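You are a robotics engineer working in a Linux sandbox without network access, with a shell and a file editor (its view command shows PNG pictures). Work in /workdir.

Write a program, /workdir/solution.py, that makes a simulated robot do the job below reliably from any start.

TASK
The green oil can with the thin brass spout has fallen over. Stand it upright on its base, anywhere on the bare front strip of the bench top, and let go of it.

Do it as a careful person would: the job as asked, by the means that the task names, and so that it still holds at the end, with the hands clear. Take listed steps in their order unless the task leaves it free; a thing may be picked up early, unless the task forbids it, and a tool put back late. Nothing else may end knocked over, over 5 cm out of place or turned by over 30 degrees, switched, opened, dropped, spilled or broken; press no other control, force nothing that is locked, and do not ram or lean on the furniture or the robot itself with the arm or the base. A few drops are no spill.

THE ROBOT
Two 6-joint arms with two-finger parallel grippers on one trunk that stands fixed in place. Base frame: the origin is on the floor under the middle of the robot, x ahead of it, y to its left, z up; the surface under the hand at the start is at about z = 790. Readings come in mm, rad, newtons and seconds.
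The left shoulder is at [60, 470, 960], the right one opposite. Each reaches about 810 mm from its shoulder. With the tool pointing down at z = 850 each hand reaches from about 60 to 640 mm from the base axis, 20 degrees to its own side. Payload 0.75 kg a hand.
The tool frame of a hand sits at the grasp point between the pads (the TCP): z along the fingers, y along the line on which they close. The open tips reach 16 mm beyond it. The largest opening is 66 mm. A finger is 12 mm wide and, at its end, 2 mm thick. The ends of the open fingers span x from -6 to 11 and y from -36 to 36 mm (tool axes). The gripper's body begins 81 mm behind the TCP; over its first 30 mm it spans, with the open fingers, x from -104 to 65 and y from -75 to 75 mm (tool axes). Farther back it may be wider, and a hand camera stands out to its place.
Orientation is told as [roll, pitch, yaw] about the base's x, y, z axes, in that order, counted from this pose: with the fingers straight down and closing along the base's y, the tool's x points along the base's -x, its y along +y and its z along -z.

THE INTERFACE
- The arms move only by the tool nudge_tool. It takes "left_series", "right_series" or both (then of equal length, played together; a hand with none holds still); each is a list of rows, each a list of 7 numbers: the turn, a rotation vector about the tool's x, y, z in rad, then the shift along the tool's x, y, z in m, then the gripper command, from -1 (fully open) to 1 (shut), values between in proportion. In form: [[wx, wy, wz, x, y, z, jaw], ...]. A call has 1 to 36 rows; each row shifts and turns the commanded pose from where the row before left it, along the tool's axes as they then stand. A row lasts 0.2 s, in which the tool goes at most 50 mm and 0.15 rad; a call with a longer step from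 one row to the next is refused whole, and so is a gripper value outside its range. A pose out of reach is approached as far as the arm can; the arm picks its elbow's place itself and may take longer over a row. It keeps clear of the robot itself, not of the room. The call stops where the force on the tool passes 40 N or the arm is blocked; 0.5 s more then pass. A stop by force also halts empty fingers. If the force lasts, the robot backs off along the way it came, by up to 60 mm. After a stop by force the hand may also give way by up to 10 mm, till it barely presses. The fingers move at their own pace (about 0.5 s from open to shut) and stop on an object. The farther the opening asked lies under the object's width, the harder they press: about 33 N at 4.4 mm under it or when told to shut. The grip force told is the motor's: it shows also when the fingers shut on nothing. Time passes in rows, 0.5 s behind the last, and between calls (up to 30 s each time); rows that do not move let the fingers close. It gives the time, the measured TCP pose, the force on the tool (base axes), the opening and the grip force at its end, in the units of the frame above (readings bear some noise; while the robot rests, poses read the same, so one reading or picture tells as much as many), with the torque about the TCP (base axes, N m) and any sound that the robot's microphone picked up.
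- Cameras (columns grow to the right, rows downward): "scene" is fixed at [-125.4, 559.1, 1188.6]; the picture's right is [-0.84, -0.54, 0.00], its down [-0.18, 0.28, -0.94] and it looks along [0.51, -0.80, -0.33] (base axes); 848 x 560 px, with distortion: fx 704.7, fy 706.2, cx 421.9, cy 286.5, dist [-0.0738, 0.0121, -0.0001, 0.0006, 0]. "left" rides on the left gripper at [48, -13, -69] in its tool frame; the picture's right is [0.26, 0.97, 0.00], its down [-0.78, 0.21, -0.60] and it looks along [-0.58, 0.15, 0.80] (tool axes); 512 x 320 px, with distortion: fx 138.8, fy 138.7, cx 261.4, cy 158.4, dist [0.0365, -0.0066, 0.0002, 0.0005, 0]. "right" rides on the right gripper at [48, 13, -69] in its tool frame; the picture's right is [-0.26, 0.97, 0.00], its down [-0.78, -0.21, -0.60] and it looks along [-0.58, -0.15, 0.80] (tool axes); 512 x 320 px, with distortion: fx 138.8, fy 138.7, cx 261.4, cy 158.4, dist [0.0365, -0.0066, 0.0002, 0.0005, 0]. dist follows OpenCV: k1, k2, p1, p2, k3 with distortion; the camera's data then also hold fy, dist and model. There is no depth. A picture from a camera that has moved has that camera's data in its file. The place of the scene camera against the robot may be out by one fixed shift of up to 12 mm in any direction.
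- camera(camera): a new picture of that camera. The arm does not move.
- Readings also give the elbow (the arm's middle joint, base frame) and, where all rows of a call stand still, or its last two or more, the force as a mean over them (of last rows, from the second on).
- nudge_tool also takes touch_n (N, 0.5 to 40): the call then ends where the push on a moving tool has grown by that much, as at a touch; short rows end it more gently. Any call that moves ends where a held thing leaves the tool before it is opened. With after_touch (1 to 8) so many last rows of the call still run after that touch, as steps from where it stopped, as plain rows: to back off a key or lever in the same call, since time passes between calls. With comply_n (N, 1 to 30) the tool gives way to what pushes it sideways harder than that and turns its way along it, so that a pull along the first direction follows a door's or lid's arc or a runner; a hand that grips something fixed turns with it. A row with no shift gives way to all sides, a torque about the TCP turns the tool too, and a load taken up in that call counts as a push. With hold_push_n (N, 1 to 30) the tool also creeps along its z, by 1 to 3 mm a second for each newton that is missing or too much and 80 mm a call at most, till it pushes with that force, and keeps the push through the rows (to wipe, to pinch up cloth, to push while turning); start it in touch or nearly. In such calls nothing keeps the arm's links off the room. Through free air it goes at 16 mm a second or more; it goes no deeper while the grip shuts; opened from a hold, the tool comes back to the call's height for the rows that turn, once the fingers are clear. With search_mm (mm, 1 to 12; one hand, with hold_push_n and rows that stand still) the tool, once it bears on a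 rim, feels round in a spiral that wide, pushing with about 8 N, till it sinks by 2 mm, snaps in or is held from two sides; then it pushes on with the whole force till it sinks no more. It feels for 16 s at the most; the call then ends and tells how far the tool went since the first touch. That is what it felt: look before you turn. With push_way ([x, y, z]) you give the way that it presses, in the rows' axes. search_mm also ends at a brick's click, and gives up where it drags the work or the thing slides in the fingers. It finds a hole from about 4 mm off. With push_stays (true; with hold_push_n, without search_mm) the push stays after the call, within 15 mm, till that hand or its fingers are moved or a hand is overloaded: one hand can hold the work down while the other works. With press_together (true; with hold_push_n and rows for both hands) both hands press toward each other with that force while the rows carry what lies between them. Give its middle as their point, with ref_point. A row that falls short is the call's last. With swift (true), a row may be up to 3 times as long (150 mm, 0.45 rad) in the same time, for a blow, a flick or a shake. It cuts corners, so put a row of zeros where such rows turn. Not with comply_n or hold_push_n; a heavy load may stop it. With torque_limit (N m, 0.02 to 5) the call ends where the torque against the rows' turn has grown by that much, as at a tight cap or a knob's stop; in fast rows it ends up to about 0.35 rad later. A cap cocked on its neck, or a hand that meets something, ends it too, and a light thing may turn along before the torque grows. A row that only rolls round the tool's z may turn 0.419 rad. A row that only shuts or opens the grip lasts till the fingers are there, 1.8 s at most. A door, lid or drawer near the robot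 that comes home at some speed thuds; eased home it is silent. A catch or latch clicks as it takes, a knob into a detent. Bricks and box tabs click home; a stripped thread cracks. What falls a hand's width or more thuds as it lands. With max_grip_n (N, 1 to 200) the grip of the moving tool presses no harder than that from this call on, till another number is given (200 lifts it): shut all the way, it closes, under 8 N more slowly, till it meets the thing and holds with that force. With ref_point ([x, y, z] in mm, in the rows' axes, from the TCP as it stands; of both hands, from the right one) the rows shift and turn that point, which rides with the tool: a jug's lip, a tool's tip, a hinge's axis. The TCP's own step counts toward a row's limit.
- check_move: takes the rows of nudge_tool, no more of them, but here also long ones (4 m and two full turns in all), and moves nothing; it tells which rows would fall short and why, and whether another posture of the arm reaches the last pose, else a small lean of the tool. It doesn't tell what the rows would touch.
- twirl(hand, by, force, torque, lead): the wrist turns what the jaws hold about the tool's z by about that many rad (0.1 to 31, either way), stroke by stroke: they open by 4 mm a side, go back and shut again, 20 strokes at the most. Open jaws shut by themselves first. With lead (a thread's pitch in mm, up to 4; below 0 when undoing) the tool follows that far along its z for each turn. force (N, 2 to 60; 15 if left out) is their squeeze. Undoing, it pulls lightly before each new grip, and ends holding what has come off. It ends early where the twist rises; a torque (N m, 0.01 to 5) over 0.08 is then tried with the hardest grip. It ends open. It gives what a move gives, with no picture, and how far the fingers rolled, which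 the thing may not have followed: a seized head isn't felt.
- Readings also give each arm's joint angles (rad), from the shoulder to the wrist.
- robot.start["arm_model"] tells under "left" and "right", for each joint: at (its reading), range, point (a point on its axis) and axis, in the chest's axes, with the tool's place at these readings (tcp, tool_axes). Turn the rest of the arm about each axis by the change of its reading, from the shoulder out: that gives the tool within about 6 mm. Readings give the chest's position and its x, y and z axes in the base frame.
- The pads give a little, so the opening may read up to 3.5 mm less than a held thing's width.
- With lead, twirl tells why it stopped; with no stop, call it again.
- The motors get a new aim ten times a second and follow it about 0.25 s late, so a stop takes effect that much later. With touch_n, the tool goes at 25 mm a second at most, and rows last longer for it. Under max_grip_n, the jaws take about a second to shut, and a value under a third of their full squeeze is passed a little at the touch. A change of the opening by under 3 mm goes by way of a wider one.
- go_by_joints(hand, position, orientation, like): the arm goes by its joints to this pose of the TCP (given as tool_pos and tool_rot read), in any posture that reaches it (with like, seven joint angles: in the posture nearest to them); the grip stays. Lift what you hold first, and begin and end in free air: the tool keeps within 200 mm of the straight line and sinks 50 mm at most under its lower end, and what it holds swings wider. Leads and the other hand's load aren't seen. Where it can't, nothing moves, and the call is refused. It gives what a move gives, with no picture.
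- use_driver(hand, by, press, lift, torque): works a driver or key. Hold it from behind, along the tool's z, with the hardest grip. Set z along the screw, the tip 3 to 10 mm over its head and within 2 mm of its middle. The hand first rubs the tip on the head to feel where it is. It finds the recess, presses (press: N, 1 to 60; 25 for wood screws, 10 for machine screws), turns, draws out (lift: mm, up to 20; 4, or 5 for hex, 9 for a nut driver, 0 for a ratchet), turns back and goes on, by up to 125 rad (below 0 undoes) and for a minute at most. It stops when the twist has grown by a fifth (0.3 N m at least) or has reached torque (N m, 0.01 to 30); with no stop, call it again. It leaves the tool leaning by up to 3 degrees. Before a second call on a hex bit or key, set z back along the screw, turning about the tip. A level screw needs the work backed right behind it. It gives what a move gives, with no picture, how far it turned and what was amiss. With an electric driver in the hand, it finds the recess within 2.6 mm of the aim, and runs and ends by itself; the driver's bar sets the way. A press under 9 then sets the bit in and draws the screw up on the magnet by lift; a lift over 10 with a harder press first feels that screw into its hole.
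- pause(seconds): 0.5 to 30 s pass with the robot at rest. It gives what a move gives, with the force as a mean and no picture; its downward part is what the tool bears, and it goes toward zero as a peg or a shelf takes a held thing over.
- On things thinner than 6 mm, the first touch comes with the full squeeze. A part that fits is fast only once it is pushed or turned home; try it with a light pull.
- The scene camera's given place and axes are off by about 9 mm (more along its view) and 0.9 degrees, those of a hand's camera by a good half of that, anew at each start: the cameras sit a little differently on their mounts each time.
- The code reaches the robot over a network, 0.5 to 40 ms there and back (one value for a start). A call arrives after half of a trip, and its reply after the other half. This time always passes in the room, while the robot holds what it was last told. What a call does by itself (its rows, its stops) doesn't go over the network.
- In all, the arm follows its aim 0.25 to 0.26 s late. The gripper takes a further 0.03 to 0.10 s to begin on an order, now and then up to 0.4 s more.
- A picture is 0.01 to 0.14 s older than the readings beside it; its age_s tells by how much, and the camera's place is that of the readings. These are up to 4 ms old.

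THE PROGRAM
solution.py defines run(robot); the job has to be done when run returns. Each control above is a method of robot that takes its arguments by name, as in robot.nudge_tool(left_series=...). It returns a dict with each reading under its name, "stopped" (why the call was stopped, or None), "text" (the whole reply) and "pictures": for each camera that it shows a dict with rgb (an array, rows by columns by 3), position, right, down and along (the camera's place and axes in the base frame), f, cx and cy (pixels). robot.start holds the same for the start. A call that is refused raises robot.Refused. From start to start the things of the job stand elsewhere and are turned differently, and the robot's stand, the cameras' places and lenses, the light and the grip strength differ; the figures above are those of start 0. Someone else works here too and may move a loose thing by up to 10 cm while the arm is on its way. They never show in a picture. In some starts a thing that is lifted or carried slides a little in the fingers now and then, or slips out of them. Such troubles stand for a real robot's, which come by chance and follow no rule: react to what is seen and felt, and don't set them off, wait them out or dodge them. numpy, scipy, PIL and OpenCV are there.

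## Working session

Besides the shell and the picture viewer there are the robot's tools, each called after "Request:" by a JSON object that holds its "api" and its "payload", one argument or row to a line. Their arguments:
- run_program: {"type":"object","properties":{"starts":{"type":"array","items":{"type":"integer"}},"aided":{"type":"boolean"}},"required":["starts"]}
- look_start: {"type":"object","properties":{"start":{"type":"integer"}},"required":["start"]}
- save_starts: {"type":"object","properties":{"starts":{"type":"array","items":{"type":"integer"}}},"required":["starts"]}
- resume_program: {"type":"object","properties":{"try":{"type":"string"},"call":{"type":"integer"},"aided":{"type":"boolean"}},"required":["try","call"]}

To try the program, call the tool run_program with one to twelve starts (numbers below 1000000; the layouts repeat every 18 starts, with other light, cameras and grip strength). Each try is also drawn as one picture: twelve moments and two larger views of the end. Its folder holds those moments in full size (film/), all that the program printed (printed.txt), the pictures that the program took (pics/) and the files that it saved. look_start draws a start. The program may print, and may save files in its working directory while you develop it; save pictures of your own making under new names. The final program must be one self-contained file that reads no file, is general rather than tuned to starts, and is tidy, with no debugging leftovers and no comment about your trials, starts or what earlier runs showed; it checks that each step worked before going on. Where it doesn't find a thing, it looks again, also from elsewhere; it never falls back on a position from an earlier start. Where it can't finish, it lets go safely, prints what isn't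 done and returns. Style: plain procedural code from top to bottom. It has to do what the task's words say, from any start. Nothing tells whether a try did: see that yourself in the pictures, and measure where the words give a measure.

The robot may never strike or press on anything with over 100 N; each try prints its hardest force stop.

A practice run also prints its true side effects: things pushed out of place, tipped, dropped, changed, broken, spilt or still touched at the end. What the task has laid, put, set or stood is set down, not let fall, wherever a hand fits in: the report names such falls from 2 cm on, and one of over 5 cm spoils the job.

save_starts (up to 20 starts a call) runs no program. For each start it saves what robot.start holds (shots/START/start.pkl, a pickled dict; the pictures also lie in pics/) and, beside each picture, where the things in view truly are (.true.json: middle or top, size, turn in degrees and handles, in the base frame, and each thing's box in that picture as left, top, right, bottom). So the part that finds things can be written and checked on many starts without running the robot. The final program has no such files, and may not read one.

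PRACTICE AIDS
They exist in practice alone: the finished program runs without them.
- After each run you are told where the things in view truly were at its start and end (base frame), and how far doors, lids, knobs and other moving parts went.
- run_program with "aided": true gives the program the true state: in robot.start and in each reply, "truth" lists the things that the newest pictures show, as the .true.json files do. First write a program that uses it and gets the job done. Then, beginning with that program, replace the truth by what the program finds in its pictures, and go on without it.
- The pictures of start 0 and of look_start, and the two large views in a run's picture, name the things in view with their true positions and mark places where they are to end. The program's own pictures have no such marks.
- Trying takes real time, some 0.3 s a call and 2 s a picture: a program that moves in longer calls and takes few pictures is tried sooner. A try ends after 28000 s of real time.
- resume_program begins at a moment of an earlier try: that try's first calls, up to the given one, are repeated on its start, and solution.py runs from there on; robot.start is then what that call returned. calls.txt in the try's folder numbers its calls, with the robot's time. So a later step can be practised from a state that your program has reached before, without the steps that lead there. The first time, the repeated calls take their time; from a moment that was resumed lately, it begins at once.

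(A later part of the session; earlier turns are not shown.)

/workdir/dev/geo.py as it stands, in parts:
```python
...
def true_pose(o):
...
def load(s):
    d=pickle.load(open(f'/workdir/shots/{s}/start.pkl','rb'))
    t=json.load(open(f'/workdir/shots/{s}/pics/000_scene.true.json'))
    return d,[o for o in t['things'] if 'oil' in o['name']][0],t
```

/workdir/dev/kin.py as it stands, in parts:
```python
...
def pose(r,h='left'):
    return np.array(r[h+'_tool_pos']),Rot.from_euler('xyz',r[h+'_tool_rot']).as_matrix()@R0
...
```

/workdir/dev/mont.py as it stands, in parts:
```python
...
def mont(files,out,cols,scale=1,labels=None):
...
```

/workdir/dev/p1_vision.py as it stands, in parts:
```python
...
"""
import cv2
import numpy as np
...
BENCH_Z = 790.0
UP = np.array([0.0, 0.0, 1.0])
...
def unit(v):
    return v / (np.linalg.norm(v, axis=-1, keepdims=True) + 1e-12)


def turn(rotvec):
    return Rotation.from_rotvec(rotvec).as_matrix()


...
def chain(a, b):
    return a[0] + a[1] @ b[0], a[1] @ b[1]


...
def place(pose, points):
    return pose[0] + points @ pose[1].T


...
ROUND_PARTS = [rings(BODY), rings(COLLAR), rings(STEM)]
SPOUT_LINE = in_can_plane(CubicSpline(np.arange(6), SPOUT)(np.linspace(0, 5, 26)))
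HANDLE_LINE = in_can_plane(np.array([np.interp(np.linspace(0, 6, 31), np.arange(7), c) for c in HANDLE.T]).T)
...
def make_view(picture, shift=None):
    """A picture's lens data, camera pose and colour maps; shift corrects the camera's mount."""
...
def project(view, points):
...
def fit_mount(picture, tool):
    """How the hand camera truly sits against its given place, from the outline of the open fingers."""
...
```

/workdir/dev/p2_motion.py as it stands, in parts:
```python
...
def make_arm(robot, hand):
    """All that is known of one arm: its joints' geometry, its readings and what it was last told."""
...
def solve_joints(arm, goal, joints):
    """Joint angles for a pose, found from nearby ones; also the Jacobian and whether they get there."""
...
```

View /workdir/start0/pics/000_scene.png

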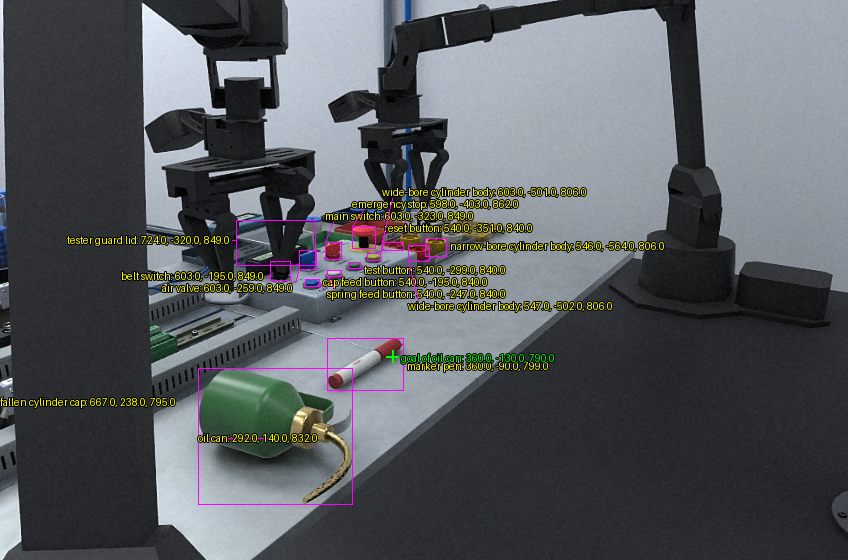

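```bash
cd /workdir; cut -c1-260 runs/005_start0/printed.txt; ls runs/005_start0 runs/005_start0/film; cat shots/0/pics/000_scene.true.json | head -c 2500
```

```text
[ 2.2 -1.3  1.6] 0.8888888888888888
   t=9.2 n=39 l p=[288.7  34.2 893.6] lag=[-1.2 -1.7 13.1] F=[6.8, -21.1, -3.3] w=66.0/0.1 q=[ 73.  35.  75. -28.  77. -93.]   ([292.0, 140.0, 832.0], -82.0, 91, 818.0)
   t=10.1 n=2 l p=[288.2  32.9 899.5] lag=[-0.9 -1.7 14.5] F=[5.4, -15.2, -4.4] w=66.0/0.1 q=[ 73.  34.  75. -28.  77. -93.]   ([292.0, 140.0, 832.0], -82.0, 91, 818.0)
err [-0.5  0.2 -1.5] 0.4135001742272956 [[ 2.6 16.   6.1  2.   4.   2. ]
 [ 3.  16.   8.   0.2  3.8  2.8]]
90 q 0.8638870431893688 [-3.1  7.5 -8. ] [-4.1  3.   1.4]
   t=11.6 n=4 l p=[306.4  49.3 869.6] lag=[ 0.7 -1.5 12.1] F=[5.7, -19.4, -4.3] w=66.0/0.1 q=[ 69.  32.  83. -25.  67. -92.]   ([292.0, 140.0, 832.0], -82.0, 91, 818.0)
   t=12.5 n=2 l p=[306.7  50.3 864.5] lag=[-1.1  1.4 -7.2] F=[-3.2, 3.8, 4.6] w=66.0/0.1 q=[ 69.  33.  83. -25.  67. -93.]   ([292.0, 140.0, 832.0], -82.0, 91, 818.0)
   t=13.4 n=2 l p=[306.8  49.7 865.2] lag=[-1.2 -2.3  8.6] F=[5.9, -12.5, -3.3] w=66.0/0.0 q=[ 69.  33.  83. -25.  67. -93.]   ([292.0, 140.0, 832.0], -82.0, 91, 818.0)
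   t=14.3 n=2 l p=[306.4  49.2 865.8] lag=[-1.3 -4.2 13. ] F=[0.3, 1.9, -7.4] w=66.0/0.0 q=[ 69.  33.  83. -25.  67. -92.]   ([292.0, 140.0, 832.0], -82.0, 91, 818.0)
err [-0.  -0.1 -1.8] 0.22562567521988774 [[ 2.6 16.   5.3  8.   4.   2. ]
 [ 4.  16.   8.   0.2  5.4  2.8]]
50 q 0.7218205574912891 [ 1.5 -1.6  3.1] [ 2.  -1.5 -1.1]
   t=16.2 n=6 l p=[316.4  52.6 841.2] lag=[-0.9  2.7 -7.3] F=[0.2, -3.8, 4.8] w=15.7/0.1 q=[ 69.  36.  83. -28.  65. -92.]   ([292.0, 140.0, 832.0], -82.0, 91, 818.0)
   t=17.1 n=2 l p=[315.5  51.3 843.8] lag=[-1.5 -3.5  8.6] F=[-1.2, 6.4, -5.3] w=15.7/0.0 q=[ 69.  36.  83. -28.  66. -92.]   ([292.0, 140.0, 832.0], -82.0, 91, 818.0)
err [ 0.6 -0.7  0.7] 0.316446895788774 [[ 2.6 13.1  5.3  8.   4.   2. ]
 [ 4.  16.   8.   0.   1.6  2.8]]
25 q 0.6077551020408163 [ 0.5  0.3 -0.2] [-0.1  0.4  0. ]
   t=18.8 n=5 l p=[322.7  56.  829.5] lag=[-0.9  2.8 -7.2] F=[-0.6, -3.1, 6.3] w=15.7/0.1 q=[ 67.  37.  84. -28.  63. -92.]   ([292.0, 140.0, 832.0], -82.0, 91, 818.0)
err [ 1.4  1.1 -0.5] 0.3210511785313803 [[ 2.6 13.1  5.3  8.   4.   2. ]
 [ 4.  16.   8.   0.   0.   2.8]]
10 q 0.47523809523809524 [0.5 0.3 0.2] [-0.8 -0.3  0.2]
   t=20.1 n=3 l p=[325.2  59.6 818.2] lag=[-0.   0.  -4.6] F=[-6.8, 13.6, 4.3] w=15.7/0.1 q=[ 67.  38.  84. -28.  63. -92.]   ([292.0, 140.0, 832.0], -82.0, 91, 818.0)
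   t=21.0 n=2 l p=[326.2  56.  818.1] lag=[-1.2 -3.5  9.8] F=[4.5, -9.8, -5.1] w=15.7/0.2 q=[ 67.  38.  84. -28.  62. -92.]   ([292.0, 140.0, 832.0], -82.0, 91, 818.0)
   t=21.9 n=2 l p=[325.1  57.8 818.3] lag=[-1.4 -3.  12.6] F=[3.7, -6.5, -6.9] w=15.7/0.0 q=[ 67.  38.  84. -29.  62. -92.]   ([292.0, 140.0, 832.0], -82.0, 91, 818.0)
   t=22.8 n=2 l p=[325.   57.4 820.6] lag=[-1.3 -3.7 12.9] F=[6.4, -15.5, -7.4] w=15.7/0.0 q=[ 67.  38.  84. -29.  62. -92.]   ([292.0, 140.0, 832.0], -82.0, 91, 818.0)
err [-0.2  0.8 -0.3] 0.29710146968105716 [[ 2.6 13.1  5.3  8.   4.   2. ]
 [ 4.  16.   8.   0.   0.   2.8]]
0 q 0.3418831168831169 [ 0.9 -0.4  1.3] [-0.4 -0.9 -0.4]
   t=24.3 n=3 l p=[324.9  57.9 821.8] lag=[-1.2 -4.2 11.7] F=[5.8, -13.4, -0.5] w=3.4/33.3 q=[ 67.  37.  85. -29.  62. -92.]   ([292.0, 142.0, 831.0], -82.0, 91, 819.0)
held q 0.43377630121816163 [  0.8  -1.2 104.1] [ 1.5  0.2 -1. ] axis [-99.  -13.9  -0.7]
   t=26.1 n=6 l p=[323.   58.1 839.3] lag=[ 0.6 -5.8 21. ] F=[1.4, -1.3, -13.5] w=3.4/32.6 q=[ 67.  36.  83. -28.  65. -93.]   ([289.0, 142.0, 843.0], -82.0, 91, 836.0)
   t=27.3 n=3 l p=[325.7  57.5 846.9] lag=[ 2.1 -1.4 19. ] F=[4.0, -12.4, -11.5] w=3.4/32.8 q=[ 67.  35.  83. -28.  65. -94.]   ([292.0, 142.0, 849.0], -82.0, 91, 844.0)
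held q 0.545766590389016 [  0.8  -5.8 104.4] [0.4 0.8 4.8] axis [-98.7 -16.    1.4]
   t=29.6 n=8 l p=[348.3  76.1 862.7] lag=[ 1.1 -1.2 12.8] F=[11.4, -16.1, -5.4] w=3.2/32.9 q=[ 55.  28.  89.  -4.  54. -97.]   ([291.0, 147.0, 849.0], -65.0, 72, 855.0)
   t=30.5 n=2 l p=[349.1  74.2 859.1] lag=[-0.1  0.2 -6.3] F=[-9.9, 12.6, 3.1] w=3.2/32.6 q=[ 55.  28.  89.  -3.  54. -97.]   ([290.0, 144.0, 849.0], -64.0, 73, 851.0)
held q 0.3449134199134199 [  0.4  -2.5 104.1] [2.4 0.2 1.1] axis [-87.  -37.9  31.6]
   t=32.8 n=8 l p=[371.9  91.9 871.4] lag=[-0.   1.3  7.1] F=[13.0, -13.2, -2.3] w=3.1/32.7 q=[  43.   25.   96.   27.   48. -109.]   ([290.0, 133.0, 847.0], -43.0, 72, 860.0)
   t=33.8 n=2 l p=[370.   94.1 867.3] lag=[-1.9  3.6 -9.3] F=[-2.4, 0.2, 5.2] w=3.1/32.6 q=[  43.   25.   96.   27.   48. -109.]   ([287.0, 134.0, 843.0], -43.0, 76, 856.0)
held q 0.13942642723130527 [ -1.7  -2.8 105.1] [15.1 -1.7 -4.8] axis [-70.7 -53.2  46.6]
   t=36.1 n=8 l p=[392.6 112.9 875.8] lag=[-2.9  1.6 -7.2] F=[1.0, -0.9, 5.2] w=3.1/32.8 q=[  32.   25.  104.   60.   48. -125.]   ([295.0, 118.0, 859.0], -21.0, 64, 862.0)
held q 0.18701298701298702 [ -2.1 -14.  103. ] [28.4 -2.3 -4.8] axis [-43.7 -64.9  62.3]
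   t=38.4 n=8 l p=[413.3 129.  883.7] lag=[-0.5  2.3 -3.8] F=[0.6, -1.9, 2.8] w=3.4/33.1 q=[  24.   28.  111.   90.   56. -135.]   ([315.0, 104.0, 891.0], -1.0, 42, 869.0)
held q 0.2224025974025974 [ -2.8 -16.4 101.6] [22.9 -4.1 -2.8] axis [-10.2 -38.7  91.7]
   t=39.7 n=3 l p=[412.6 129.5 878.3] lag=[ 0.   1.9 -3.2] F=[-0.2, -1.7, 2.2] w=3.4/33.2 q=[  24.   29.  111.   91.   56. -136.]   ([315.0, 105.0, 886.0], -1.0, 42, 863.0)
   t=40.8 n=3 l p=[413.  129.4 874.8] lag=[-0.5  2.1 -4.6] F=[-0.3, -0.9, 3.6] w=3.4/32.5 q=[  24.   29.  111.   91.   56. -137.]   ([315.0, 105.0, 882.0], -1.0, 42, 860.0)
   t=42.0 n=3 l p=[414.1 129.8 873.9] lag=[-1.5  1.7 -7.6] F=[-1.8, -0.3, 4.8] w=3.2/32.5 q=[  24.   30.  111.   92.   56. -137.]   ([317.0, 105.0, 883.0], -1.0, 41, 859.0)
   t=43.1 n=3 l p=[415.7 130.4 871.9] lag=[-2.7  0.9 -9.1] F=[-3.8, 4.5, 6.7] w=3.2/32.6 q=[  24.   30.  111.   92.   56. -137.]   ([319.0, 105.0, 884.0], -1.0, 41, 857.0)
   t=44.2 n=3 l p=[417.  129.8 870.3] lag=[ -3.7   1.4 -11.2] F=[-2.1, 1.6, 9.1] w=3.2/33.1 q=[  24.   31.  111.   93.   56. -138.]   ([321.0, 105.0, 884.0], -1.0, 41, 856.0)
   t=45.3 n=3 l p=[418.6 129.1 868.5] lag=[ -3.6   1.5 -11.9] F=[-5.0, 2.8, 9.7] w=3.4/32.8 q=[  24.   31.  111.   95.   57. -138.]   ([323.0, 104.0, 885.0], -1.0, 42, 854.0)
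   t=46.5 n=3 l p=[420.4 128.4 866.5] lag=[ -3.4   1.6 -12.3] F=[-0.8, 2.9, 8.9] w=3.5/32.9 q=[  24.   32.  111.   96.   57. -139.]   ([325.0, 103.0, 885.0], -1.0, 43, 852.0)
   t=47.6 n=3 l p=[421.8 128.  864.8] lag=[ -3.2   1.5 -13.2] F=[-3.1, 2.7, 10.4] w=3.7/33.1 q=[  24.   32.  111.   97.   57. -139.]   ([327.0, 101.0, 885.0], -1.0, 44, 851.0)
   t=48.7 n=3 l p=[423.1 126.7 862.9] lag=[ -2.9   2.4 -14. ] F=[-3.6, 1.8, 10.6] w=3.7/33.0 q=[  24.   33.  111.   98.   57. -140.]   ([329.0, 97.0, 884.0], 0.0, 46, 849.0)
   t=49.8 n=3 l p=[424.9 126.  860.9] lag=[ -2.1   2.5 -14. ] F=[-6.7, 4.6, 11.3] w=3.8/33.1 q=[  24.   33.  111.  100.   57. -140.]   ([332.0, 94.0, 883.0], 1.0, 48, 847.0)
held q 0.2308035714285714 [ -1.5 -23.8 103.8] [35.3 -1.9 -2.8] axis [  2.4 -52.2  85.3]
   t=50.7 n=1 l p=[423.5 124.4 862.2] lag=[ 1.4  1.6 -1.3] F=[-0.3, 0.0, 2.3] w=3.4/33.0 q=[  24.   33.  111.  100.   58. -139.]   ([330.0, 91.0, 881.0], 2.0, 49, 849.0)
   t=51.8 n=3 l p=[423.7 124.3 862.4] lag=[ 1.2  1.7 -1.5] F=[-2.4, 0.1, 0.8] w=16.4/0.0 q=[  24.   33.  111.  100.   58. -140.]   ([332.0, 39.0, 832.0], 1.0, 91, 818.0)
held q 0.0 [ -1.5 -23.8 103.8] [35.3 -1.9 -2.8] axis [  2.6 -51.5  85.7]
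   t=55.0 n=13 l p=[420.4 179.6 883.2] lag=[0.  1.9 7.7] F=[10.7, -5.1, -9.8] w=16.4/0.1 q=[  16.   28.  117.   93.   63. -139.]   ([332.0, 39.0, 832.0], 1.0, 91, 818.0)
runs/005_start0:
calls.txt
film
film.png
pics
printed.txt
solution.py

runs/005_start0/film:
00_0s.png
01_8s.png
02_19s.png
03_24s.png
04_24s.png
05_31s.png
06_34s.png
07_39s.png
08_44s.png
09_50s.png
10_52s.png
11_55s.png
{"time_s": 0.0, "things": [{"name": "oil can", "centre": [292.0, 140.0, 832.0], "size": [186.0, 78.0, 186.0], "yaw": -82.0, "tilt": 91, "foot_top_z": [777.0, 886.0], "handles": [[337.0, 55.0, 818.0]], "box": [198, 368, 352, 504]}, {"name": "assembly bench front strip", "top": [360.0, -130.0, 790.0], "size": [1340.0, 250.0], "yaw": -90.0}, {"name": "marker pen", "centre": [360.0, -90.0, 799.0], "size": [135.0, 20.0, 18.0], "yaw": -90.0, "tilt": 0, "foot_top_z": [790.0, 808.0], "box": [327, 338, 403, 390]}, {"name": "cap feed button", "centre": [540.0, -195.0, 840.0], "handles": [[540.0, -195.0, 845.0]], "moves": "slides", "axis": [0.0, 0.0, -1.0], "now": -0.0, "shut_open": [0.0, 4.0], "box": [305, 279, 319, 286]}, {"name": "spring feed button", "centre": [540.0, -247.0, 840.0], "handles": [[540.0, -247.0, 845.0]], "moves": "slides", "axis": [0.0, 0.0, -1.0], "now": -0.0, "shut_open": [0.0, 4.0], "box": [327, 270, 341, 276]}, {"name": "test button", "centre": [540.0, -299.0, 840.0], "handles": [[540.0, -299.0, 845.0]], "moves": "slides", "axis": [0.0, 0.0, -1.0], "now": -0.0, "shut_open": [0.0, 4.0], "box": [348, 262, 360, 268]}, {"name": "belt switch", "centre": [603.0, -195.0, 849.0], "handles": [[603.0, -195.0, 855.0]], "moves": "turns", "axis": [0.0, 0.0, -1.0], "pivot": [603.0, -195.0, 835.0], "now": 0.0, "shut_open": [-50.0, 50.0], "box": [270, 261, 290, 280]}, {"name": "reset button",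 "centre": [540.0, -351.0, 840.0], "handles": [[540.0, -351.0, 845.0]], "moves": "slides", "axis": [0.0, 0.0, -1.0], "now": -0.0, "shut_open": [0.0, 4.0], "box": [367, 253, 380, 260]}, {"name": "air valve", "centre": [603.0, -259.0, 849.0], "handles": [[603.0, -259.0, 855.0]], "moves": "turns", "axis": [0.0, 0.0, -1.0], "pivot": [603.0, -259.0, 835.0], "now": 90.0, "shut_open": [0.0, 90.0], "box": [299, 250, 316, 269]}, {"name": "main switch", "centre": [603.0, -323.0, 849.0], "handles": [[603.0, -323.0, 855.0]], "moves": "turns", "axis": [0.0, 0.0, -1.0], "pivot": [603.0, -323.0, 835.0], "now": 90.0, "shut_open": [0.0, 90.0], "box": [325, 242, 341, 259]}, {"name": "emergency stop", "centre": [598.0, -403.0, 862.0], "handles": [[598.0, -403.0, 868.0]], "moves": "slides", "axis": [0.0, 0.0, -1.0], "now": 0.0, "shut_open": [0.0, 8.0], "box": [352, 226, 375, 248]}, {"name": "wide-bore cylinder body", "centre": [547.0, -502.0, 806.0], "size": [40.0, 40.0, 25.0], "yaw": -90.0, "tilt": 0, "foot_top_z": [794.0, 819.0], "box": [408, 245, 429, 261]}, {"name": "tester guard lid", "
```

```bash
cd /workdir/dev; python -c "
from geo import *
np.set_printoptions(suppress=True,precision=1,linewidth=200)
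d,o,t=load(0)
for h in ('left','right'):
    m=d['arm_model'][h];print(np.degrees(m['range']).T);print(np.array(m['point']).T,m['tcp'])
for s in range(18):
    d,o,t=load(s);p,R=true_pose(o)
    st=[x for x in t['things'] if 'strip' in x['name']];pen=[x for x in t['things'] if 'pen' in x['name']]
    print(s,p,R[:,2]*100,R[:,0]*100,[(x['top'],x['yaw']) for x in st],[(x['centre'],x['yaw']) for x in pen],d['left_tool_pos'])
"; cat mont.py
```

```text
[[-175. -104.    0.    2. -175. -105. -175.]
 [ 175.   70.    0.  178.  175.  126.  175.]]
[[ 60.   60.   60.  152.3 274.  334.8 334.1]
 [470.  470.  470.  351.3 194.8 116.5 117.4]
 [-48.1   0.    0.  266.4 240.3 227.3 122.6]] [333.5, 118.2, 27.6]
[[-175. -104.    0.    2. -175. -105. -175.]
 [ 175.   70.    0.  178.  175.  126.  175.]]
[[  60.    60.    60.   149.5  296.9  370.6  369.5]
 [-470.  -470.  -470.  -390.9 -260.6 -195.4 -196.3]
 [ -48.     0.     0.   281.6  245.7  227.7  123. ]] [368.6, -197.1, 28.0]
0 [388.4 123.1 828.8] [-99.  -13.9  -1.7] [ 14.  -97.7 -15.9] [([360.0, -130.0, 790.0], -90.0)] [([360.0, -90.0, 799.0], -90.0)] [333.3, 118.0, 987.5]
1 [388.4 123.1 828.8] [-99.  -13.9  -1.7] [ 14.  -97.7 -15.9] [([360.0, -130.0, 790.0], -90.0)] [([360.0, -34.0, 799.0], -90.0)] [331.3, 124.4, 988.0]
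2 [388.4 123.1 828.8] [-99.  -13.9  -1.7] [ 14.  -97.7 -15.9] [([360.0, -130.0, 790.0], -90.0)] [([360.0, -217.0, 799.0], -90.0)] [368.1, 198.0, 1036.8]
3 [388.4  73.1 828.8] [-99.  -13.9  -1.7] [ 14.  -97.7 -15.9] [([360.0, -180.0, 790.0], -90.0)] [([282.0, -182.0, 799.0], -90.0)] [342.8, 89.6, 1031.5]
4 [438.4 123.1 828.8] [-99.  -13.9  -1.7] [ 14.  -97.7 -15.9] [([410.0, -130.0, 790.0], -90.0)] [([410.0, -91.0, 799.0], -90.0)] [260.3, 127.4, 1086.8]
5 [438.4  73.1 828.8] [-99.  -13.9  -1.7] [ 14.  -97.7 -15.9] [([410.0, -180.0, 790.0], -90.0)] [([410.0, -358.0, 799.0], -90.0)] [345.0, 78.4, 986.6]
6 [388.4 123.1 828.8] [-99.  -13.9  -1.7] [ 14.  -97.7 -15.9] [([360.0, -130.0, 790.0], -90.0)] [([360.0, -269.0, 799.0], -90.0)] [326.7, 136.8, 987.8]
7 [430.8 187.9 830.7] [-98.3 -18.2  -1.7] [  1.3 -16.5  98.6] [([410.0, -130.0, 790.0], -90.0)] [([410.0, -50.0, 799.0], -89.0)] [309.9, 172.0, 1085.1]
8 [388.4 173.1 828.8] [-99.  -13.9  -1.7] [ 14.  -97.7 -15.9] [([360.0, -80.0, 790.0], -90.0)] [([360.0, -241.0, 799.0], -90.0)] [361.9, 209.0, 1040.9]
9 [388.4 123.1 828.8] [-99.  -13.9  -1.7] [ 14.  -97.7 -15.9] [([360.0, -130.0, 790.0], -90.0)] [([360.0, -83.0, 799.0], -90.0)] [338.7, 103.7, 1029.1]
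10 [388.4 173.1 828.8] [-99.  -13.9  -1.7] [ 14.  -97.7 -15.9] [([360.0, -80.0, 790.0], -90.0)] [([360.0, 15.0, 799.0], -90.0)] [339.7, 244.3, 1036.2]
11 [388.4 173.1 828.8] [-99.  -13.9  -1.7] [ 14.  -97.7 -15.9] [([360.0, -80.0, 790.0], -90.0)] [([300.0, -82.0, 799.0], -90.0)] [352.3, 225.3, 1016.9]
12 [438.4 123.1 828.8] [-99.  -13.9  -1.7] [ 14.  -97.7 -15.9] [([410.0, -130.0, 790.0], -90.0)] [([410.0, -82.0, 799.0], -90.0)] [337.2, 108.0, 1008.1]
13 [437.1  97.9 828.8] [-99.6   8.7  -1.7] [ -8.3 -98.4 -15.9] [([410.0, -130.0, 790.0], -90.0)] [([429.0, -106.0, 799.0], -95.0)] [268.2, 110.7, 1068.5]
14 [388.4 123.1 828.8] [-99.  -13.9  -1.7] [ 14.  -97.7 -15.9] [([360.0, -130.0, 790.0], -90.0)] [([360.0, -274.0, 799.0], -90.0)] [321.2, 149.5, 1038.3]
15 [388.4 123.1 828.8] [-99.  -13.9  -1.7] [ 14.  -97.7 -15.9] [([360.0, -130.0, 790.0], -90.0)] [([262.0, -132.0, 799.0], -90.0)] [376.4, 181.8, 987.6]
16 [388.4  73.1 828.8] [-99.  -13.9  -1.7] [ 14.  -97.7 -15.9] [([360.0, -180.0, 790.0], -90.0)] [([360.0, -367.0, 799.0], -90.0)] [334.3, 115.7, 1026.2]
17 [438.4 123.1 828.8] [-99.  -13.9  -1.7] [ 14.  -97.7 -15.9] [([410.0, -130.0, 790.0], -90.0)] [([410.0, -272.0, 799.0], -90.0)] [322.8, 146.0, 1014.3]
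import sys,cv2,numpy as np
def mont(files,out,cols,scale=1,labels=None):
    ims=[cv2.imread(f) if isinstance(f,str) else f for f in files]
    ims=[cv2.resize(i,None,fx=scale,fy=scale,interpolation=cv2.INTER_AREA if scale<1 else cv2.INTER_CUBIC) for i in ims]
    h=max(i.shape[0] for i in ims);w=max(i.shape[1] for i in ims)
    rows=(len(ims)+cols-1)//cols
    M=np.zeros((rows*h,cols*w,3),np.uint8)
    for k,i in enumerate(ims):
        r,c=divmod(k,cols)
        M[r*h:r*h+i.shape[0],c*w:c*w+i.shape[1]]=i
        cv2.putText(M,str(labels[k] if labels else k),(c*w+4,r*h+16),0,0.55,(0,255,255),2)
    cv2.imwrite(out,M)
```

```bash
cd /workdir/dev; cat > rect.py <<'E'
from p1_vision import *
import geo,kin,sys
from mont import mont
ims=[];L=[]
for s in map(int,sys.argv[1:]):
    d,o,t=geo.load(s)
    sh,g=fit_mount(d['pictures']['left'],kin.pose(d,'left'));v=make_view(d['pictures']['left'],sh)
    X,Y=np.meshgrid(np.arange(650,100,-2.),np.arange(450,-200,-2.),indexing='ij')
    px=project(v,np.stack([X,Y,X*0+790],-1)).astype(np.float32)
    ims.append(cv2.remap(np.clip(v['image']*190,0,255).astype(np.uint8)[...,::-1].copy(),px[...,0],px[...,1],cv2.INTER_LINEAR));L.append(s)
mont(ims,'m.png',4,1,L)
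E
python rect.py 0 2 4 7 10 13 15 25 29 31 35 43
```

```text
(no output)
```

View /workdir/dev/m.png

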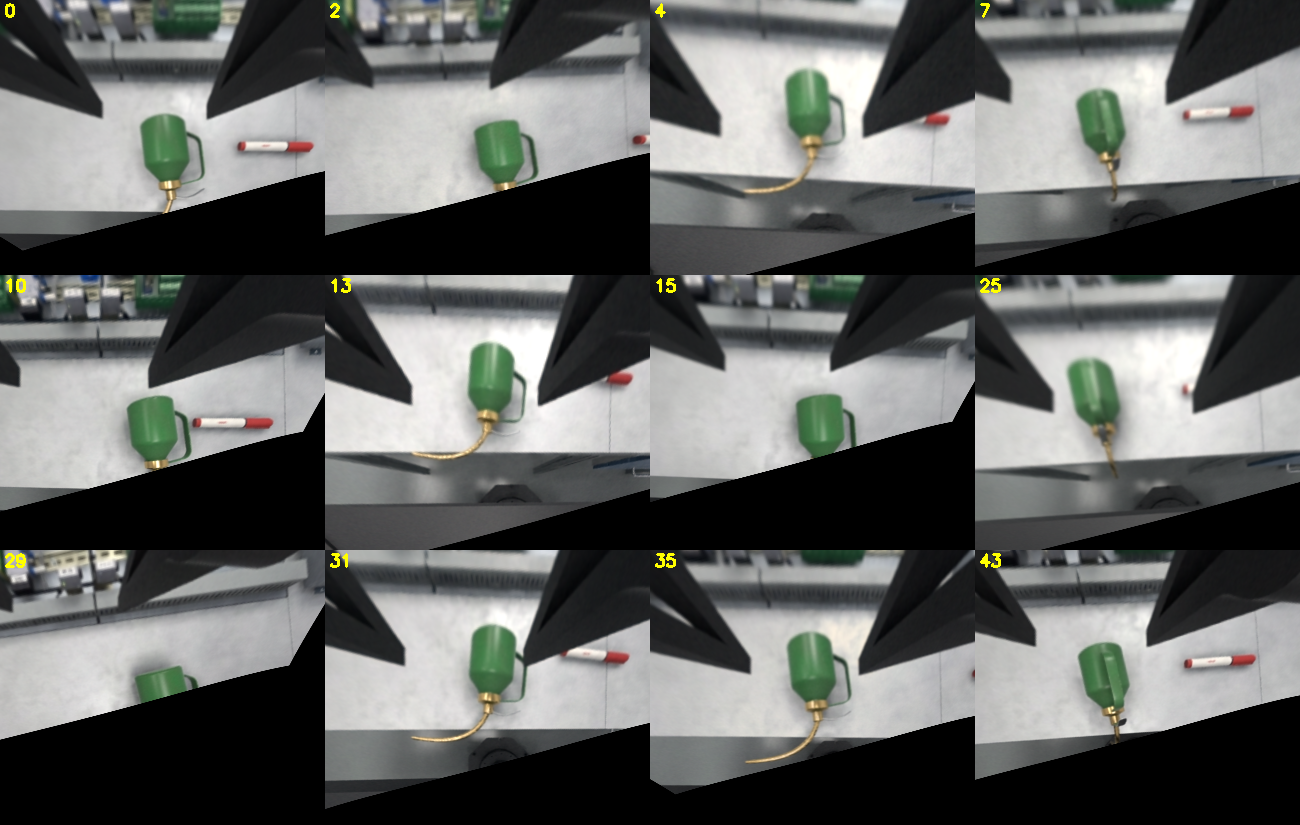

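```bash
cd /workdir/dev; cat > p3_plan.py <<'E'


# ---------------------------------------------------------------- planning

STRIP_DEPTH = 250.0
PLATFORM_X, PLATFORM_Z = 200.0, 835.0          # front edge and top of the robot's own stand
PINCH = np.array([62.9, 0.0, 68.0])            # where the fingers take the handle's strap
PINCH_OPENING = 18.0
CARRY_GAP = 24.0


def box(x, y, z, step):
    ticks = [np.linspace(a, b, int((b - a) / step) + 2) for a, b in (x, y, z)]
    return np.array(np.meshgrid(*ticks)).reshape(3, -1).T


HAND = np.r_[box((-33, 33), (-75, 75), (-102, -78), 35), box((44, 68), (-28, 28), (-92, -66), 30),
             box((-125, -60), (-22, 22), (-150, -95), 35), box((-35, 30), (-32, 32), (-230, -110), 40)]
CAN_SOLID = np.r_[ROUND_PARTS[0][::3], HANDLE_LINE]


def pinch_pose(side, lean, flip, skew):
    """The tool's pose in the can's frame: it comes along the strap's flat, leaning toward the can's top."""
    out = turn(UP * skew) @ [0.0, side, 0.0]
    z = -(np.cos(lean) * out + np.sin(lean) * UP)
    x = flip * (np.cos(lean) * UP - np.sin(lean) * out)
    axes = np.c_[x, np.cross(z, x), z]
    return PINCH - axes @ [2.0, 0.0, 5.0], axes


def backed(tool, distance):
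    return tool[0] - distance * tool[1][:, 2], tool[1]


def room_gap(points, edge):
    """The least gap between points and the bench, the things behind its strip and the robot's stand."""
    height = points[:, 2] - BENCH_Z
    behind = (points[:, :2] - edge[0]) @ edge[1] - STRIP_DEPTH
    machine = np.maximum(-behind, height - 60 - 0.7 * np.maximum(behind, 0))
    stand = np.maximum(points[:, 0] - PLATFORM_X, points[:, 2] - PLATFORM_Z)
    return min(height.min(), machine.min(), stand.min())


def joint_margin(arm, joints):
    """How far in rad the joints are from their ends and the wrist from being stretched straight."""
    return min((joints - arm["range"][:, 0]).min(), (arm["range"][:, 1] - joints).min(), joints[4] - 0.15, joints[2] - 0.3)


def posture_for(arm, goal):
    """Joint angles with the wrist bent the usual way for a pose, or None."""
    shoulder = arm["points"][1]
    bearing = np.arctan2(*(backed(goal, 200)[0] - shoulder)[1::-1])
    rest = np.arctan2(*(arm["tcp"][0] - shoulder)[1::-1])
    first = arm["zero"][0] + (bearing - rest) * np.sign(arm["axes"][0, 2])
    for twist in (0.0, 1.4, -1.4):
        joints, _, solved = solve_joints(arm, goal, np.array([first, 0.5, 1.5, twist, 1.1, 0.0]))
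        if joints[4] < 0:
            joints = joints * [1, 1, 1, 1, -1, 1] + [0, 0, 0, np.pi, 0, np.pi]
        joints, _, solved = solve_joints(arm, goal, (joints + np.pi) % (2 * np.pi) - np.pi)
        if solved and joint_margin(arm, joints) > 0:
            return joints
    return None


def path_margin(arm, poses, joints):
    """The least joint margin along poses, the joints' total travel and their last angles."""
    margin, travel = np.inf, 0.0
    for pose in poses:
        after, _, solved = solve_joints(arm, pose, joints)
        margin = min(margin, joint_margin(arm, after) if solved else -1.0)
        travel, joints = travel + np.abs(after - joints).max(), after
        if margin < 0:
            break
    return margin, travel, joints


def raising_path(can, spot, swivel, count):
    """Poses of the can from where it is to upright over the spot, always just clear of the bench."""
    axis = can[1][:, 2]
    tip_up = unit(np.cross(axis, UP)) * np.arccos(np.clip(axis[2], -1, 1))
    start = can[0] + 45 * axis
    spout = place(can, SPOUT_LINE)
    poses = []
    for share in np.linspace(0, 1, count + 1):
        axes = turn(UP * swivel * share) @ turn(tip_up * share) @ can[1]
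        position = np.r_[start[:2] + share ** 2 * (spot - start[:2]), 0.0] - 45 * axes[:, 2]
        position[2] = BENCH_Z + CARRY_GAP - (CAN_SOLID @ axes[2]).min()
        # A spout that hangs over the front edge rises where it is, without swinging toward the robot.
        now = place((position, axes), SPOUT_LINE)
        low = np.clip((PLATFORM_Z + 45 - now[:, 2]) / 35, 0, 1)
        position[0] += np.max(low * np.maximum(min(spout[:, 0].min(), PLATFORM_X + 30) - now[:, 0], 0))
        poses.append((position, axes))
    return poses


def plan_raising(arm, joints, can, grip, spot, edge):
    """The best swivel for raising the can that is held by grip (tool in can frame). Gives (merit, swivel)."""
    best = -np.inf, None
    for swivel in np.radians(np.arange(-150, 151, 15)):
        tools = [chain(pose, grip) for pose in raising_path(can, spot, swivel, 8)]
        down = tools[-1][0] - CARRY_GAP * UP, tools[-1][1]
        tools += [down, backed(down, 50)]
        gap = min(room_gap(place(tool, HAND), edge) for tool in tools[1:])
        if gap < 8:
            continue
        margin, travel, _ = path_margin(arm, tools, joints)
        merit = min(gap, 35) + 60 * min(margin, 0.45) - 5 * travel
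        if margin > 0.03 and merit > best[0]:
            best = merit, swivel
    return best


def plan_pinch(arms, can, spot, edge):
    """Choose the arm and the pinch with the most room for taking, raising and releasing the can."""
    options = []
    for side, flip, skew, lean in itertools.product((1, -1), (1, -1), (0, 0.22, -0.22), (0.1, 0.3, 0.5, 0.65, 0.8)):
        grip = pinch_pose(side, lean, flip, skew)
        tool = chain(can, grip)
        gap = min(room_gap(place(backed(tool, back), HAND), edge) for back in (0, 70))
        if gap < 6 or tool[1][2, 2] > 0.15:
            continue
        for arm in arms:
            joints = posture_for(arm, backed(tool, 70))
            if joints is None:
                continue
            margin, _, joints = path_margin(arm, [backed(tool, 35), tool], joints)
            if margin > 0.03:
                merit = min(gap, 30) + 60 * min(margin, 0.35) - 45 * abs(skew) + 5 * flip
                options.append((merit, arm, grip, joints, (side, flip, skew, lean, gap)))
    best = None
    for merit, arm, grip, joints, info in sorted(options, key=lambda option: -option[0]):
        later, swivel = plan_raising(arm, joints, can, grip, spot, edge)
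        print(arm["hand"], np.round(info, 2).tolist(), round(merit), np.degrees(joints).round(), np.round(later), swivel and round(np.degrees(swivel)))
        if swivel is not None and (best is None or merit + later > best[0]):
            best = merit + later, arm, grip
    return best and best[1:]
E
sed -i 's/^import cv2$/import itertools\n\nimport cv2/' p1_vision.py
cat > test_plan.py <<'E'
exec(open('p1_vision.py').read()+open('p2_motion.py').read()+open('p3_plan.py').read())
import geo,sys,time,types
np.set_printoptions(suppress=True,precision=1,linewidth=200)
for s in map(int,sys.argv[1:]):
    d,o,t=geo.load(s);can=geo.true_pose(o);st=[x for x in t['things'] if 'strip' in x['name']][0]
    robot=types.SimpleNamespace(start=d);arms=[make_arm(robot,h) for h in('left','right')]
    edge=np.array([st['top'][0]-125,0]),np.array([1.,0]);spot=(can[0]+35*can[1][:,2])[:2]
    t0=time.time();b=plan_pinch(arms,can,spot,edge);print(s,time.time()-t0)
E
python test_plan.py 0 5 7
```

```text
left [1.0, 1.0, 0.0, 0.1, 54.2] 56 [ 61.  42.  72. -10.  72.  72.] -inf None
right [1.0, 1.0, 0.0, 0.1, 54.2] 56 [63. 49. 60. -0. 60. 55.] -inf None
left [1.0, 1.0, 0.0, 0.3, 42.96] 56 [ 65.  40.  78. -22.  67.  81.] -inf None
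right [1.0, 1.0, 0.0, 0.3, 42.96] 56 [ 66.  45.  69. -14.  50.  67.] -inf None
left [1.0, 1.0, 0.0, 0.5, 30.65] 56 [ 69.  40.  82. -35.  64.  92.] -inf None
right [1.0, 1.0, 0.0, 0.5, 30.65] 56 [ 70.  43.  76. -32.  44.  85.] -inf None
left [1.0, 1.0, 0.22, 0.1, 52.3] 46 [59. 34. 86. -6. 54. 70.] -inf None
left [1.0, 1.0, 0.22, 0.3, 41.54] 46 [ 63.  33.  91. -21.  49.  85.] -inf None
left [1.0, 1.0, 0.22, 0.5, 32.45] 46 [ 68.  33.  94. -38.  49. 102.] -inf None
right [1.0, 1.0, 0.22, 0.5, 32.45] 46 [ 72.  50.  62. -32.  61.  77.] -inf None
right [1.0, 1.0, -0.22, 0.1, 56.28] 46 [60. 42. 74. 12. 43. 45.] -inf None
left [1.0, 1.0, -0.22, 0.3, 44.56] 46 [ 66.  49.  63. -23.  85.  77.] -inf None
right [1.0, 1.0, -0.22, 0.3, 44.56] 46 [64. 39. 82. -6. 31. 63.] -inf None
left [1.0, 1.0, -0.22, 0.5, 30.43] 46 [ 70.  48.  69. -34.  80.  84.] -inf None
left [1.0, -1.0, 0.0, 0.1, 62.41] 46 [  61.   42.   73.  -10.   72. -107.] 7.0 105
right [1.0, -1.0, 0.0, 0.1, 62.41] 46 [  63.   48.   61.   -0.   60. -125.] 16.0 -75
left [1.0, -1.0, 0.0, 0.3, 33.71] 46 [ 65.  40.  78. -22.  67. -98.] 26.0 105
right [1.0, -1.0, 0.0, 0.3, 33.71] 46 [  67.   44.   70.  -14.   49. -112.] 36.0 -75
left [1.0, 1.0, 0.0, 0.65, 19.89] 46 [ 72.  40.  85. -44.  64. 100.] 41.0 105
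right [1.0, 1.0, 0.0, 0.65, 19.89] 46 [ 73.  43.  79. -48.  43. 100.] 38.0 -60
right [1.0, 1.0, -0.22, 0.5, 30.43] 43 [ 68.  38.  87. -37.  26.  94.] -inf None
left [1.0, 1.0, -0.22, 0.1, 56.28] 43 [ 62.  52.  56. -13.  91.  71.] -inf None
right [1.0, 1.0, 0.22, 0.3, 41.54] 43 [ 69.  53.  52. -19.  69.  66.] -inf None
left [1.0, 1.0, 0.0, 0.8, 11.6] 38 [ 75.  42.  87. -54.  66. 109.] 51.0 90
right [1.0, 1.0, 0.0, 0.8, 11.6] 38 [ 75.  44.  82. -63.  45. 114.] 43.0 -60
left [1.0, 1.0, -0.22, 0.65, 21.02] 37 [ 73.  47.  73. -42.  78.  89.] 26.0 120
right [1.0, 1.0, -0.22, 0.65, 21.02] 37 [ 71.  39.  89. -61.  28. 119.] 39.0 -45
right [1.0, 1.0, 0.22, 0.1, 52.3] 36 [65. 59. 38. -8. 82. 58.] -inf None
left [1.0, -1.0, 0.22, 0.1, 65.53] 36 [  59.   34.   87.   -6.   53. -109.] 10.0 90
left [1.0, -1.0, 0.22, 0.3, 36.51] 36 [ 64.  33.  91. -22.  49. -94.] 23.0 90
right [1.0, -1.0, -0.22, 0.1, 52.67] 36 [  60.   42.   75.   12.   42. -134.] 20.0 -60
left [1.0, -1.0, -0.22, 0.1, 52.67] 34 [  63.   52.   56.  -13.   91. -108.] 2.0 120
right [1.0, -1.0, 0.22, 0.3, 36.51] 33 [  69.   53.   54.  -19.   69. -114.] -inf None
left [1.0, 1.0, 0.22, 0.65, 16.16] 32 [ 71.  35.  95. -50.  51. 114.] 41.0 90
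right [1.0, 1.0, 0.22, 0.65, 16.16] 32 [ 74.  49.  67. -44.  58.  87.] -inf None
left [1.0, -1.0, -0.22, 0.3, 25.66] 32 [  67.   49.   63.  -23.   84. -103.] 22.0 120
right [1.0, -1.0, -0.22, 0.3, 25.66] 32 [  64.   39.   82.   -7.   31. -116.] 41.0 -60
left [1.0, 1.0, -0.22, 0.8, 12.34] 28 [ 75.  47.  77. -51.  77.  96.] 37.0 105
right [1.0, 1.0, -0.22, 0.8, 12.34] 28 [ 74.  41.  90. -77.  35. 137.] 42.0 -60
right [1.0, -1.0, 0.22, 0.1, 65.53] 27 [  65.   58.   40.   -8.   81. -122.] -inf None
left [1.0, 1.0, 0.22, 0.8, 11.04] 27 [ 74.  37.  96. -61.  55. 124.] 51.0 75
right [1.0, 1.0, 0.22, 0.8, 11.04] 27 [ 77.  49.  71. -56.  57.  98.] -inf None
0 7.5797014236450195
right [1.0, 1.0, 0.0, 0.1, 73.08] 56 [55. 45. 67.  2. 57. 47.] -inf None
right [1.0, 1.0, 0.0, 0.3, 69.37] 56 [ 59.  41.  77. -12.  45.  59.] -inf None
right [1.0, 1.0, 0.0, 0.5, 51.8] 56 [ 62.  39.  84. -32.  37.  79.] -inf None
right [1.0, 1.0, 0.0, 0.65, 37.83] 56 [ 65.  38.  88. -52.  35.  99.] 43.0 -75
left [1.0, 1.0, 0.0, 0.65, 37.83] 54 [ 69.  52.  61. -42.  71.  89.] 28.0 -120
left [1.0, 1.0, 0.0, 0.5, 51.8] 53 [ 66.  53.  57. -32.  73.  82.] -inf None
left [1.0, 1.0, 0.0, 0.3, 69.37] 51 [ 63.  55.  49. -20.  79.  74.] -inf None
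right [1.0, 1.0, 0.0, 0.8, 23.53] 50 [ 68.  40.  91. -70.  38. 118.] 50.0 -75
left [1.0, 1.0, 0.0, 0.8, 23.53] 47 [ 71.  53.  65. -51.  70.  97.] 42.0 -120
left [1.0, 1.0, 0.22, 0.1, 77.77] 46 [57. 48. 61. -5. 65. 67.] -inf None
left [1.0, 1.0, 0.22, 0.3, 72.66] 46 [ 61.  45.  68. -18.  59.  78.] -inf None
right [1.0, 1.0, 0.22, 0.3, 72.66] 46 [ 62.  47.  64. -19.  62.  61.] -inf None
left [1.0, 1.0, 0.22, 0.5, 54.9] 46 [ 65.  44.  73. -34.  55.  91.] -inf None
right [1.0, 1.0, 0.22, 0.5, 54.9] 46 [ 65.  44.  73. -34.  53.  74.] -inf None
left [1.0, 1.0, 0.22, 0.65, 40.78] 46 [ 68.  45.  75. -45.  56. 102.] 31.0 90
right [1.0, 1.0, 0.22, 0.65, 40.78] 46 [ 67.  43.  79. -47.  50.  87.] 32.0 -75
right [1.0, 1.0, -0.22, 0.1, 65.09] 46 [52. 40. 79. 16. 42. 35.] -inf None
right [1.0, -1.0, 0.0, 0.1, 62.41] 46 [  56.   44.   68.    1.   56. -133.] 19.0 -75
right [1.0, -1.0, 0.0, 0.3, 33.83] 46 [  59.   40.   78.  -12.   44. -120.] 40.0 -75
right [1.0, 1.0, -0.22, 0.3, 60.62] 45 [56. 36. 87.  1. 28. 50.] -inf None
right [1.0, 1.0, 0.22, 0.1, 77.77] 43 [58. 53. 52. -8. 74. 52.] -inf None
left [1.0, 1.0, 0.22, 0.8, 26.32] 42 [ 70.  47.  77. -56.  58. 112.] 44.0 -135
right [1.0, 1.0, 0.22, 0.8, 26.32] 42 [ 69.  43.  83. -61.  49. 100.] 40.0 -75
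left [1.0, -1.0, 0.0, 0.3, 33.83] 41 [  63.   55.   50.  -21.   79. -106.] -inf None
right [1.0, 1.0, -0.22, 0.65, 30.94] 38 [ 63.  35.  97. -68.  21. 121.] 30.0 -45
right [1.0, 1.0, -0.22, 0.5, 44.08] 36 [ 60.  35.  94. -33.  19.  85.] -inf None
left [1.0, -1.0, 0.22, 0.1, 65.53] 36 [  58.   47.   62.   -5.   65. -112.] 13.0 90
left [1.0, -1.0, 0.22, 0.3, 36.51] 36 [  61.   45.   68.  -19.   58. -101.] 27.0 105
right [1.0, -1.0, 0.22, 0.3, 36.51] 36 [  62.   47.   65.  -19.   61. -118.] 25.0 -90
right [1.0, -1.0, -0.22, 0.1, 52.67] 36 [  52.   40.   80.   16.   41. -145.] 21.0 -60
right [1.0, -1.0, 0.0, 0.5, 19.08] 35 [  63.   39.   85.  -33.   36. -100.] 51.0 -75
right [1.0, -1.0, -0.22, 0.3, 33.81] 35 [  56.   36.   88.    1.   27. -130.] 39.0 -60
right [1.0, -1.0, 0.22, 0.1, 65.53] 34 [  59.   52.   53.   -8.   74. -127.] 3.0 -105
right [1.0, 1.0, -0.22, 0.8, 17.48] 33 [ 66.  37.  99. -89.  28. 144.] 43.0 -45
left [1.0, 1.0, -0.22, 0.65, 30.94] 33 [ 69.  62.  43. -42.  88.  77.] 21.0 -105
left [1.0, -1.0, 0.0, 0.5, 19.08] 32 [ 67.  53.  57. -33.  73. -97.] -inf None
left [1.0, -1.0, 0.22, 0.5, 18.3] 24 [ 65.  44.  73. -34.  55. -88.] 37.0 105
right [1.0, -1.0, 0.22, 0.5, 18.3] 24 [  65.   44.   74.  -34.   53. -105.] 38.0 -90
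left [1.0, 1.0, -0.22, 0.8, 17.48] 23 [ 72.  61.  50. -50.  84.  83.] 34.0 -105
right [1.0, -1.0, -0.22, 0.5, 18.78] 15 [ 60.  35.  94. -35.  19. -93.] 39.0 -45
5 11.08053708076477
left [1.0, 1.0, 0.0, 0.1, 39.94] 56 [ 24.  24. 137. 126.  69. -77.] -inf None
left [1.0, 1.0, 0.0, 0.3, 38.15] 56 [ 31.  23. 143. 147.  69. -86.] -inf None
left [1.0, 1.0, -0.22, 0.1, 61.21] 46 [ 26.  16. 136. 120.  51. -67.] -inf None
left [1.0, 1.0, -0.22, 0.3, 52.27] 46 [ 33.  14. 142. 144.  48. -83.] -inf None
left [1.0, -1.0, 0.0, 0.1, 39.81] 46 [ 24.  24. 138. 127.  69. 103.] -inf None
left [1.0, -1.0, 0.0, 0.3, 37.89] 46 [ 31.  23. 143. 148.  69.  94.] -inf None
right [-1.0, 1.0, 0.22, 0.3, 29.6] 41 [ 57.  55.  73. 139.  43. -61.] -inf None
left [1.0, 1.0, 0.0, 0.5, 28.0] 40 [ 40.  23. 146. 169.  71. -93.] -inf None
right [-1.0, 1.0, 0.22, 0.8, 27.23] 38 [  68.   53.   77. -159.   41. -109.] 25.0 -75
right [-1.0, 1.0, 0.22, 0.1, 30.38] 37 [ 53.  59.  64. 118.  49. -44.] -inf None
left [1.0, -1.0, -0.22, 0.1, 60.99] 36 [ 27.  15. 137. 121.  51. 112.] -inf None
left [1.0, -1.0, -0.22, 0.3, 48.72] 36 [ 34.  14. 142. 145.  49.  96.] -inf None
right [-1.0, 1.0, 0.22, 0.5, 28.71] 36 [ 61.  53.  78. 163.  39. -80.] -inf None
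left [1.0, 1.0, -0.22, 0.8, 16.93] 33 [  56.   18.  144. -152.   59. -116.] 26.0 150
left [1.0, 1.0, 0.22, 0.1, 16.3] 32 [ 23.  34. 135. 129.  87. -83.] -inf None
left [-1.0, 1.0, 0.22, 0.8, 27.23] 31 [ 68.  54.  76. -66. 114.  48.] 36.0 -45
right [-1.0, -1.0, 0.22, 0.3, 29.47] 31 [ 57.  54.  74. 140.  43. 119.] -inf None
left [1.0, 1.0, -0.22, 0.5, 37.83] 29 [ 41.  14. 145. 171.  50. -99.] -inf None
right [-1.0, -1.0, 0.22, 0.8, 27.02] 29 [  69.   53.   77. -158.   41.   71.] 35.0 -60
left [1.0, 1.0, -0.22, 0.65, 27.49] 28 [  49.   15.  145. -170.   54. -108.] 1.0 90
right [-1.0, -1.0, 0.22, 0.1, 30.29] 27 [ 53.  58.  65. 119.  49. 135.] -inf None
left [1.0, -1.0, 0.0, 0.5, 24.9] 25 [ 41.  23. 146. 170.  71.  86.] -inf None
right [-1.0, -1.0, 0.22, 0.5, 28.54] 25 [ 62.  53.  78. 164.  39. 100.] -inf None
left [1.0, 1.0, 0.22, 0.3, 6.97] 23 [ 30.  33. 141. 148.  88. -87.] -inf None
left [1.0, -1.0, 0.22, 0.1, 16.25] 22 [ 24.  34. 136. 130.  87.  97.] -inf None
left [1.0, -1.0, -0.22, 0.8, 15.3] 21 [  57.   18.  144. -151.   59.   64.] 45.0 120
left [-1.0, -1.0, 0.22, 0.8, 27.02] 21 [  69.   53.   77.  -66.  114. -131.] -inf None
left [1.0, -1.0, -0.22, 0.5, 37.04] 18 [ 42.  14. 145. 172.  50.  81.] -inf None
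left [1.0, -1.0, -0.22, 0.65, 24.79] 17 [  50.   15.  145. -168.   54.   71.] 26.0 120
left [1.0, -1.0, 0.22, 0.3, 6.97] 13 [ 31.  33. 141. 149.  89.  93.] -inf None
left [1.0, 1.0, 0.22, 0.5, 6.9] 9 [ 39.  33. 144. 168.  90. -89.] -inf None
left [1.0, -1.0, 0.0, 0.65, 9.26] 6 [  48.   24.  146. -173.   73.   82.] 23.0 75
left [1.0, -1.0, 0.22, 0.5, 7.0] -2 [ 40.  33. 144. 169.  90.  91.] -inf None
7 8.140835762023926
```

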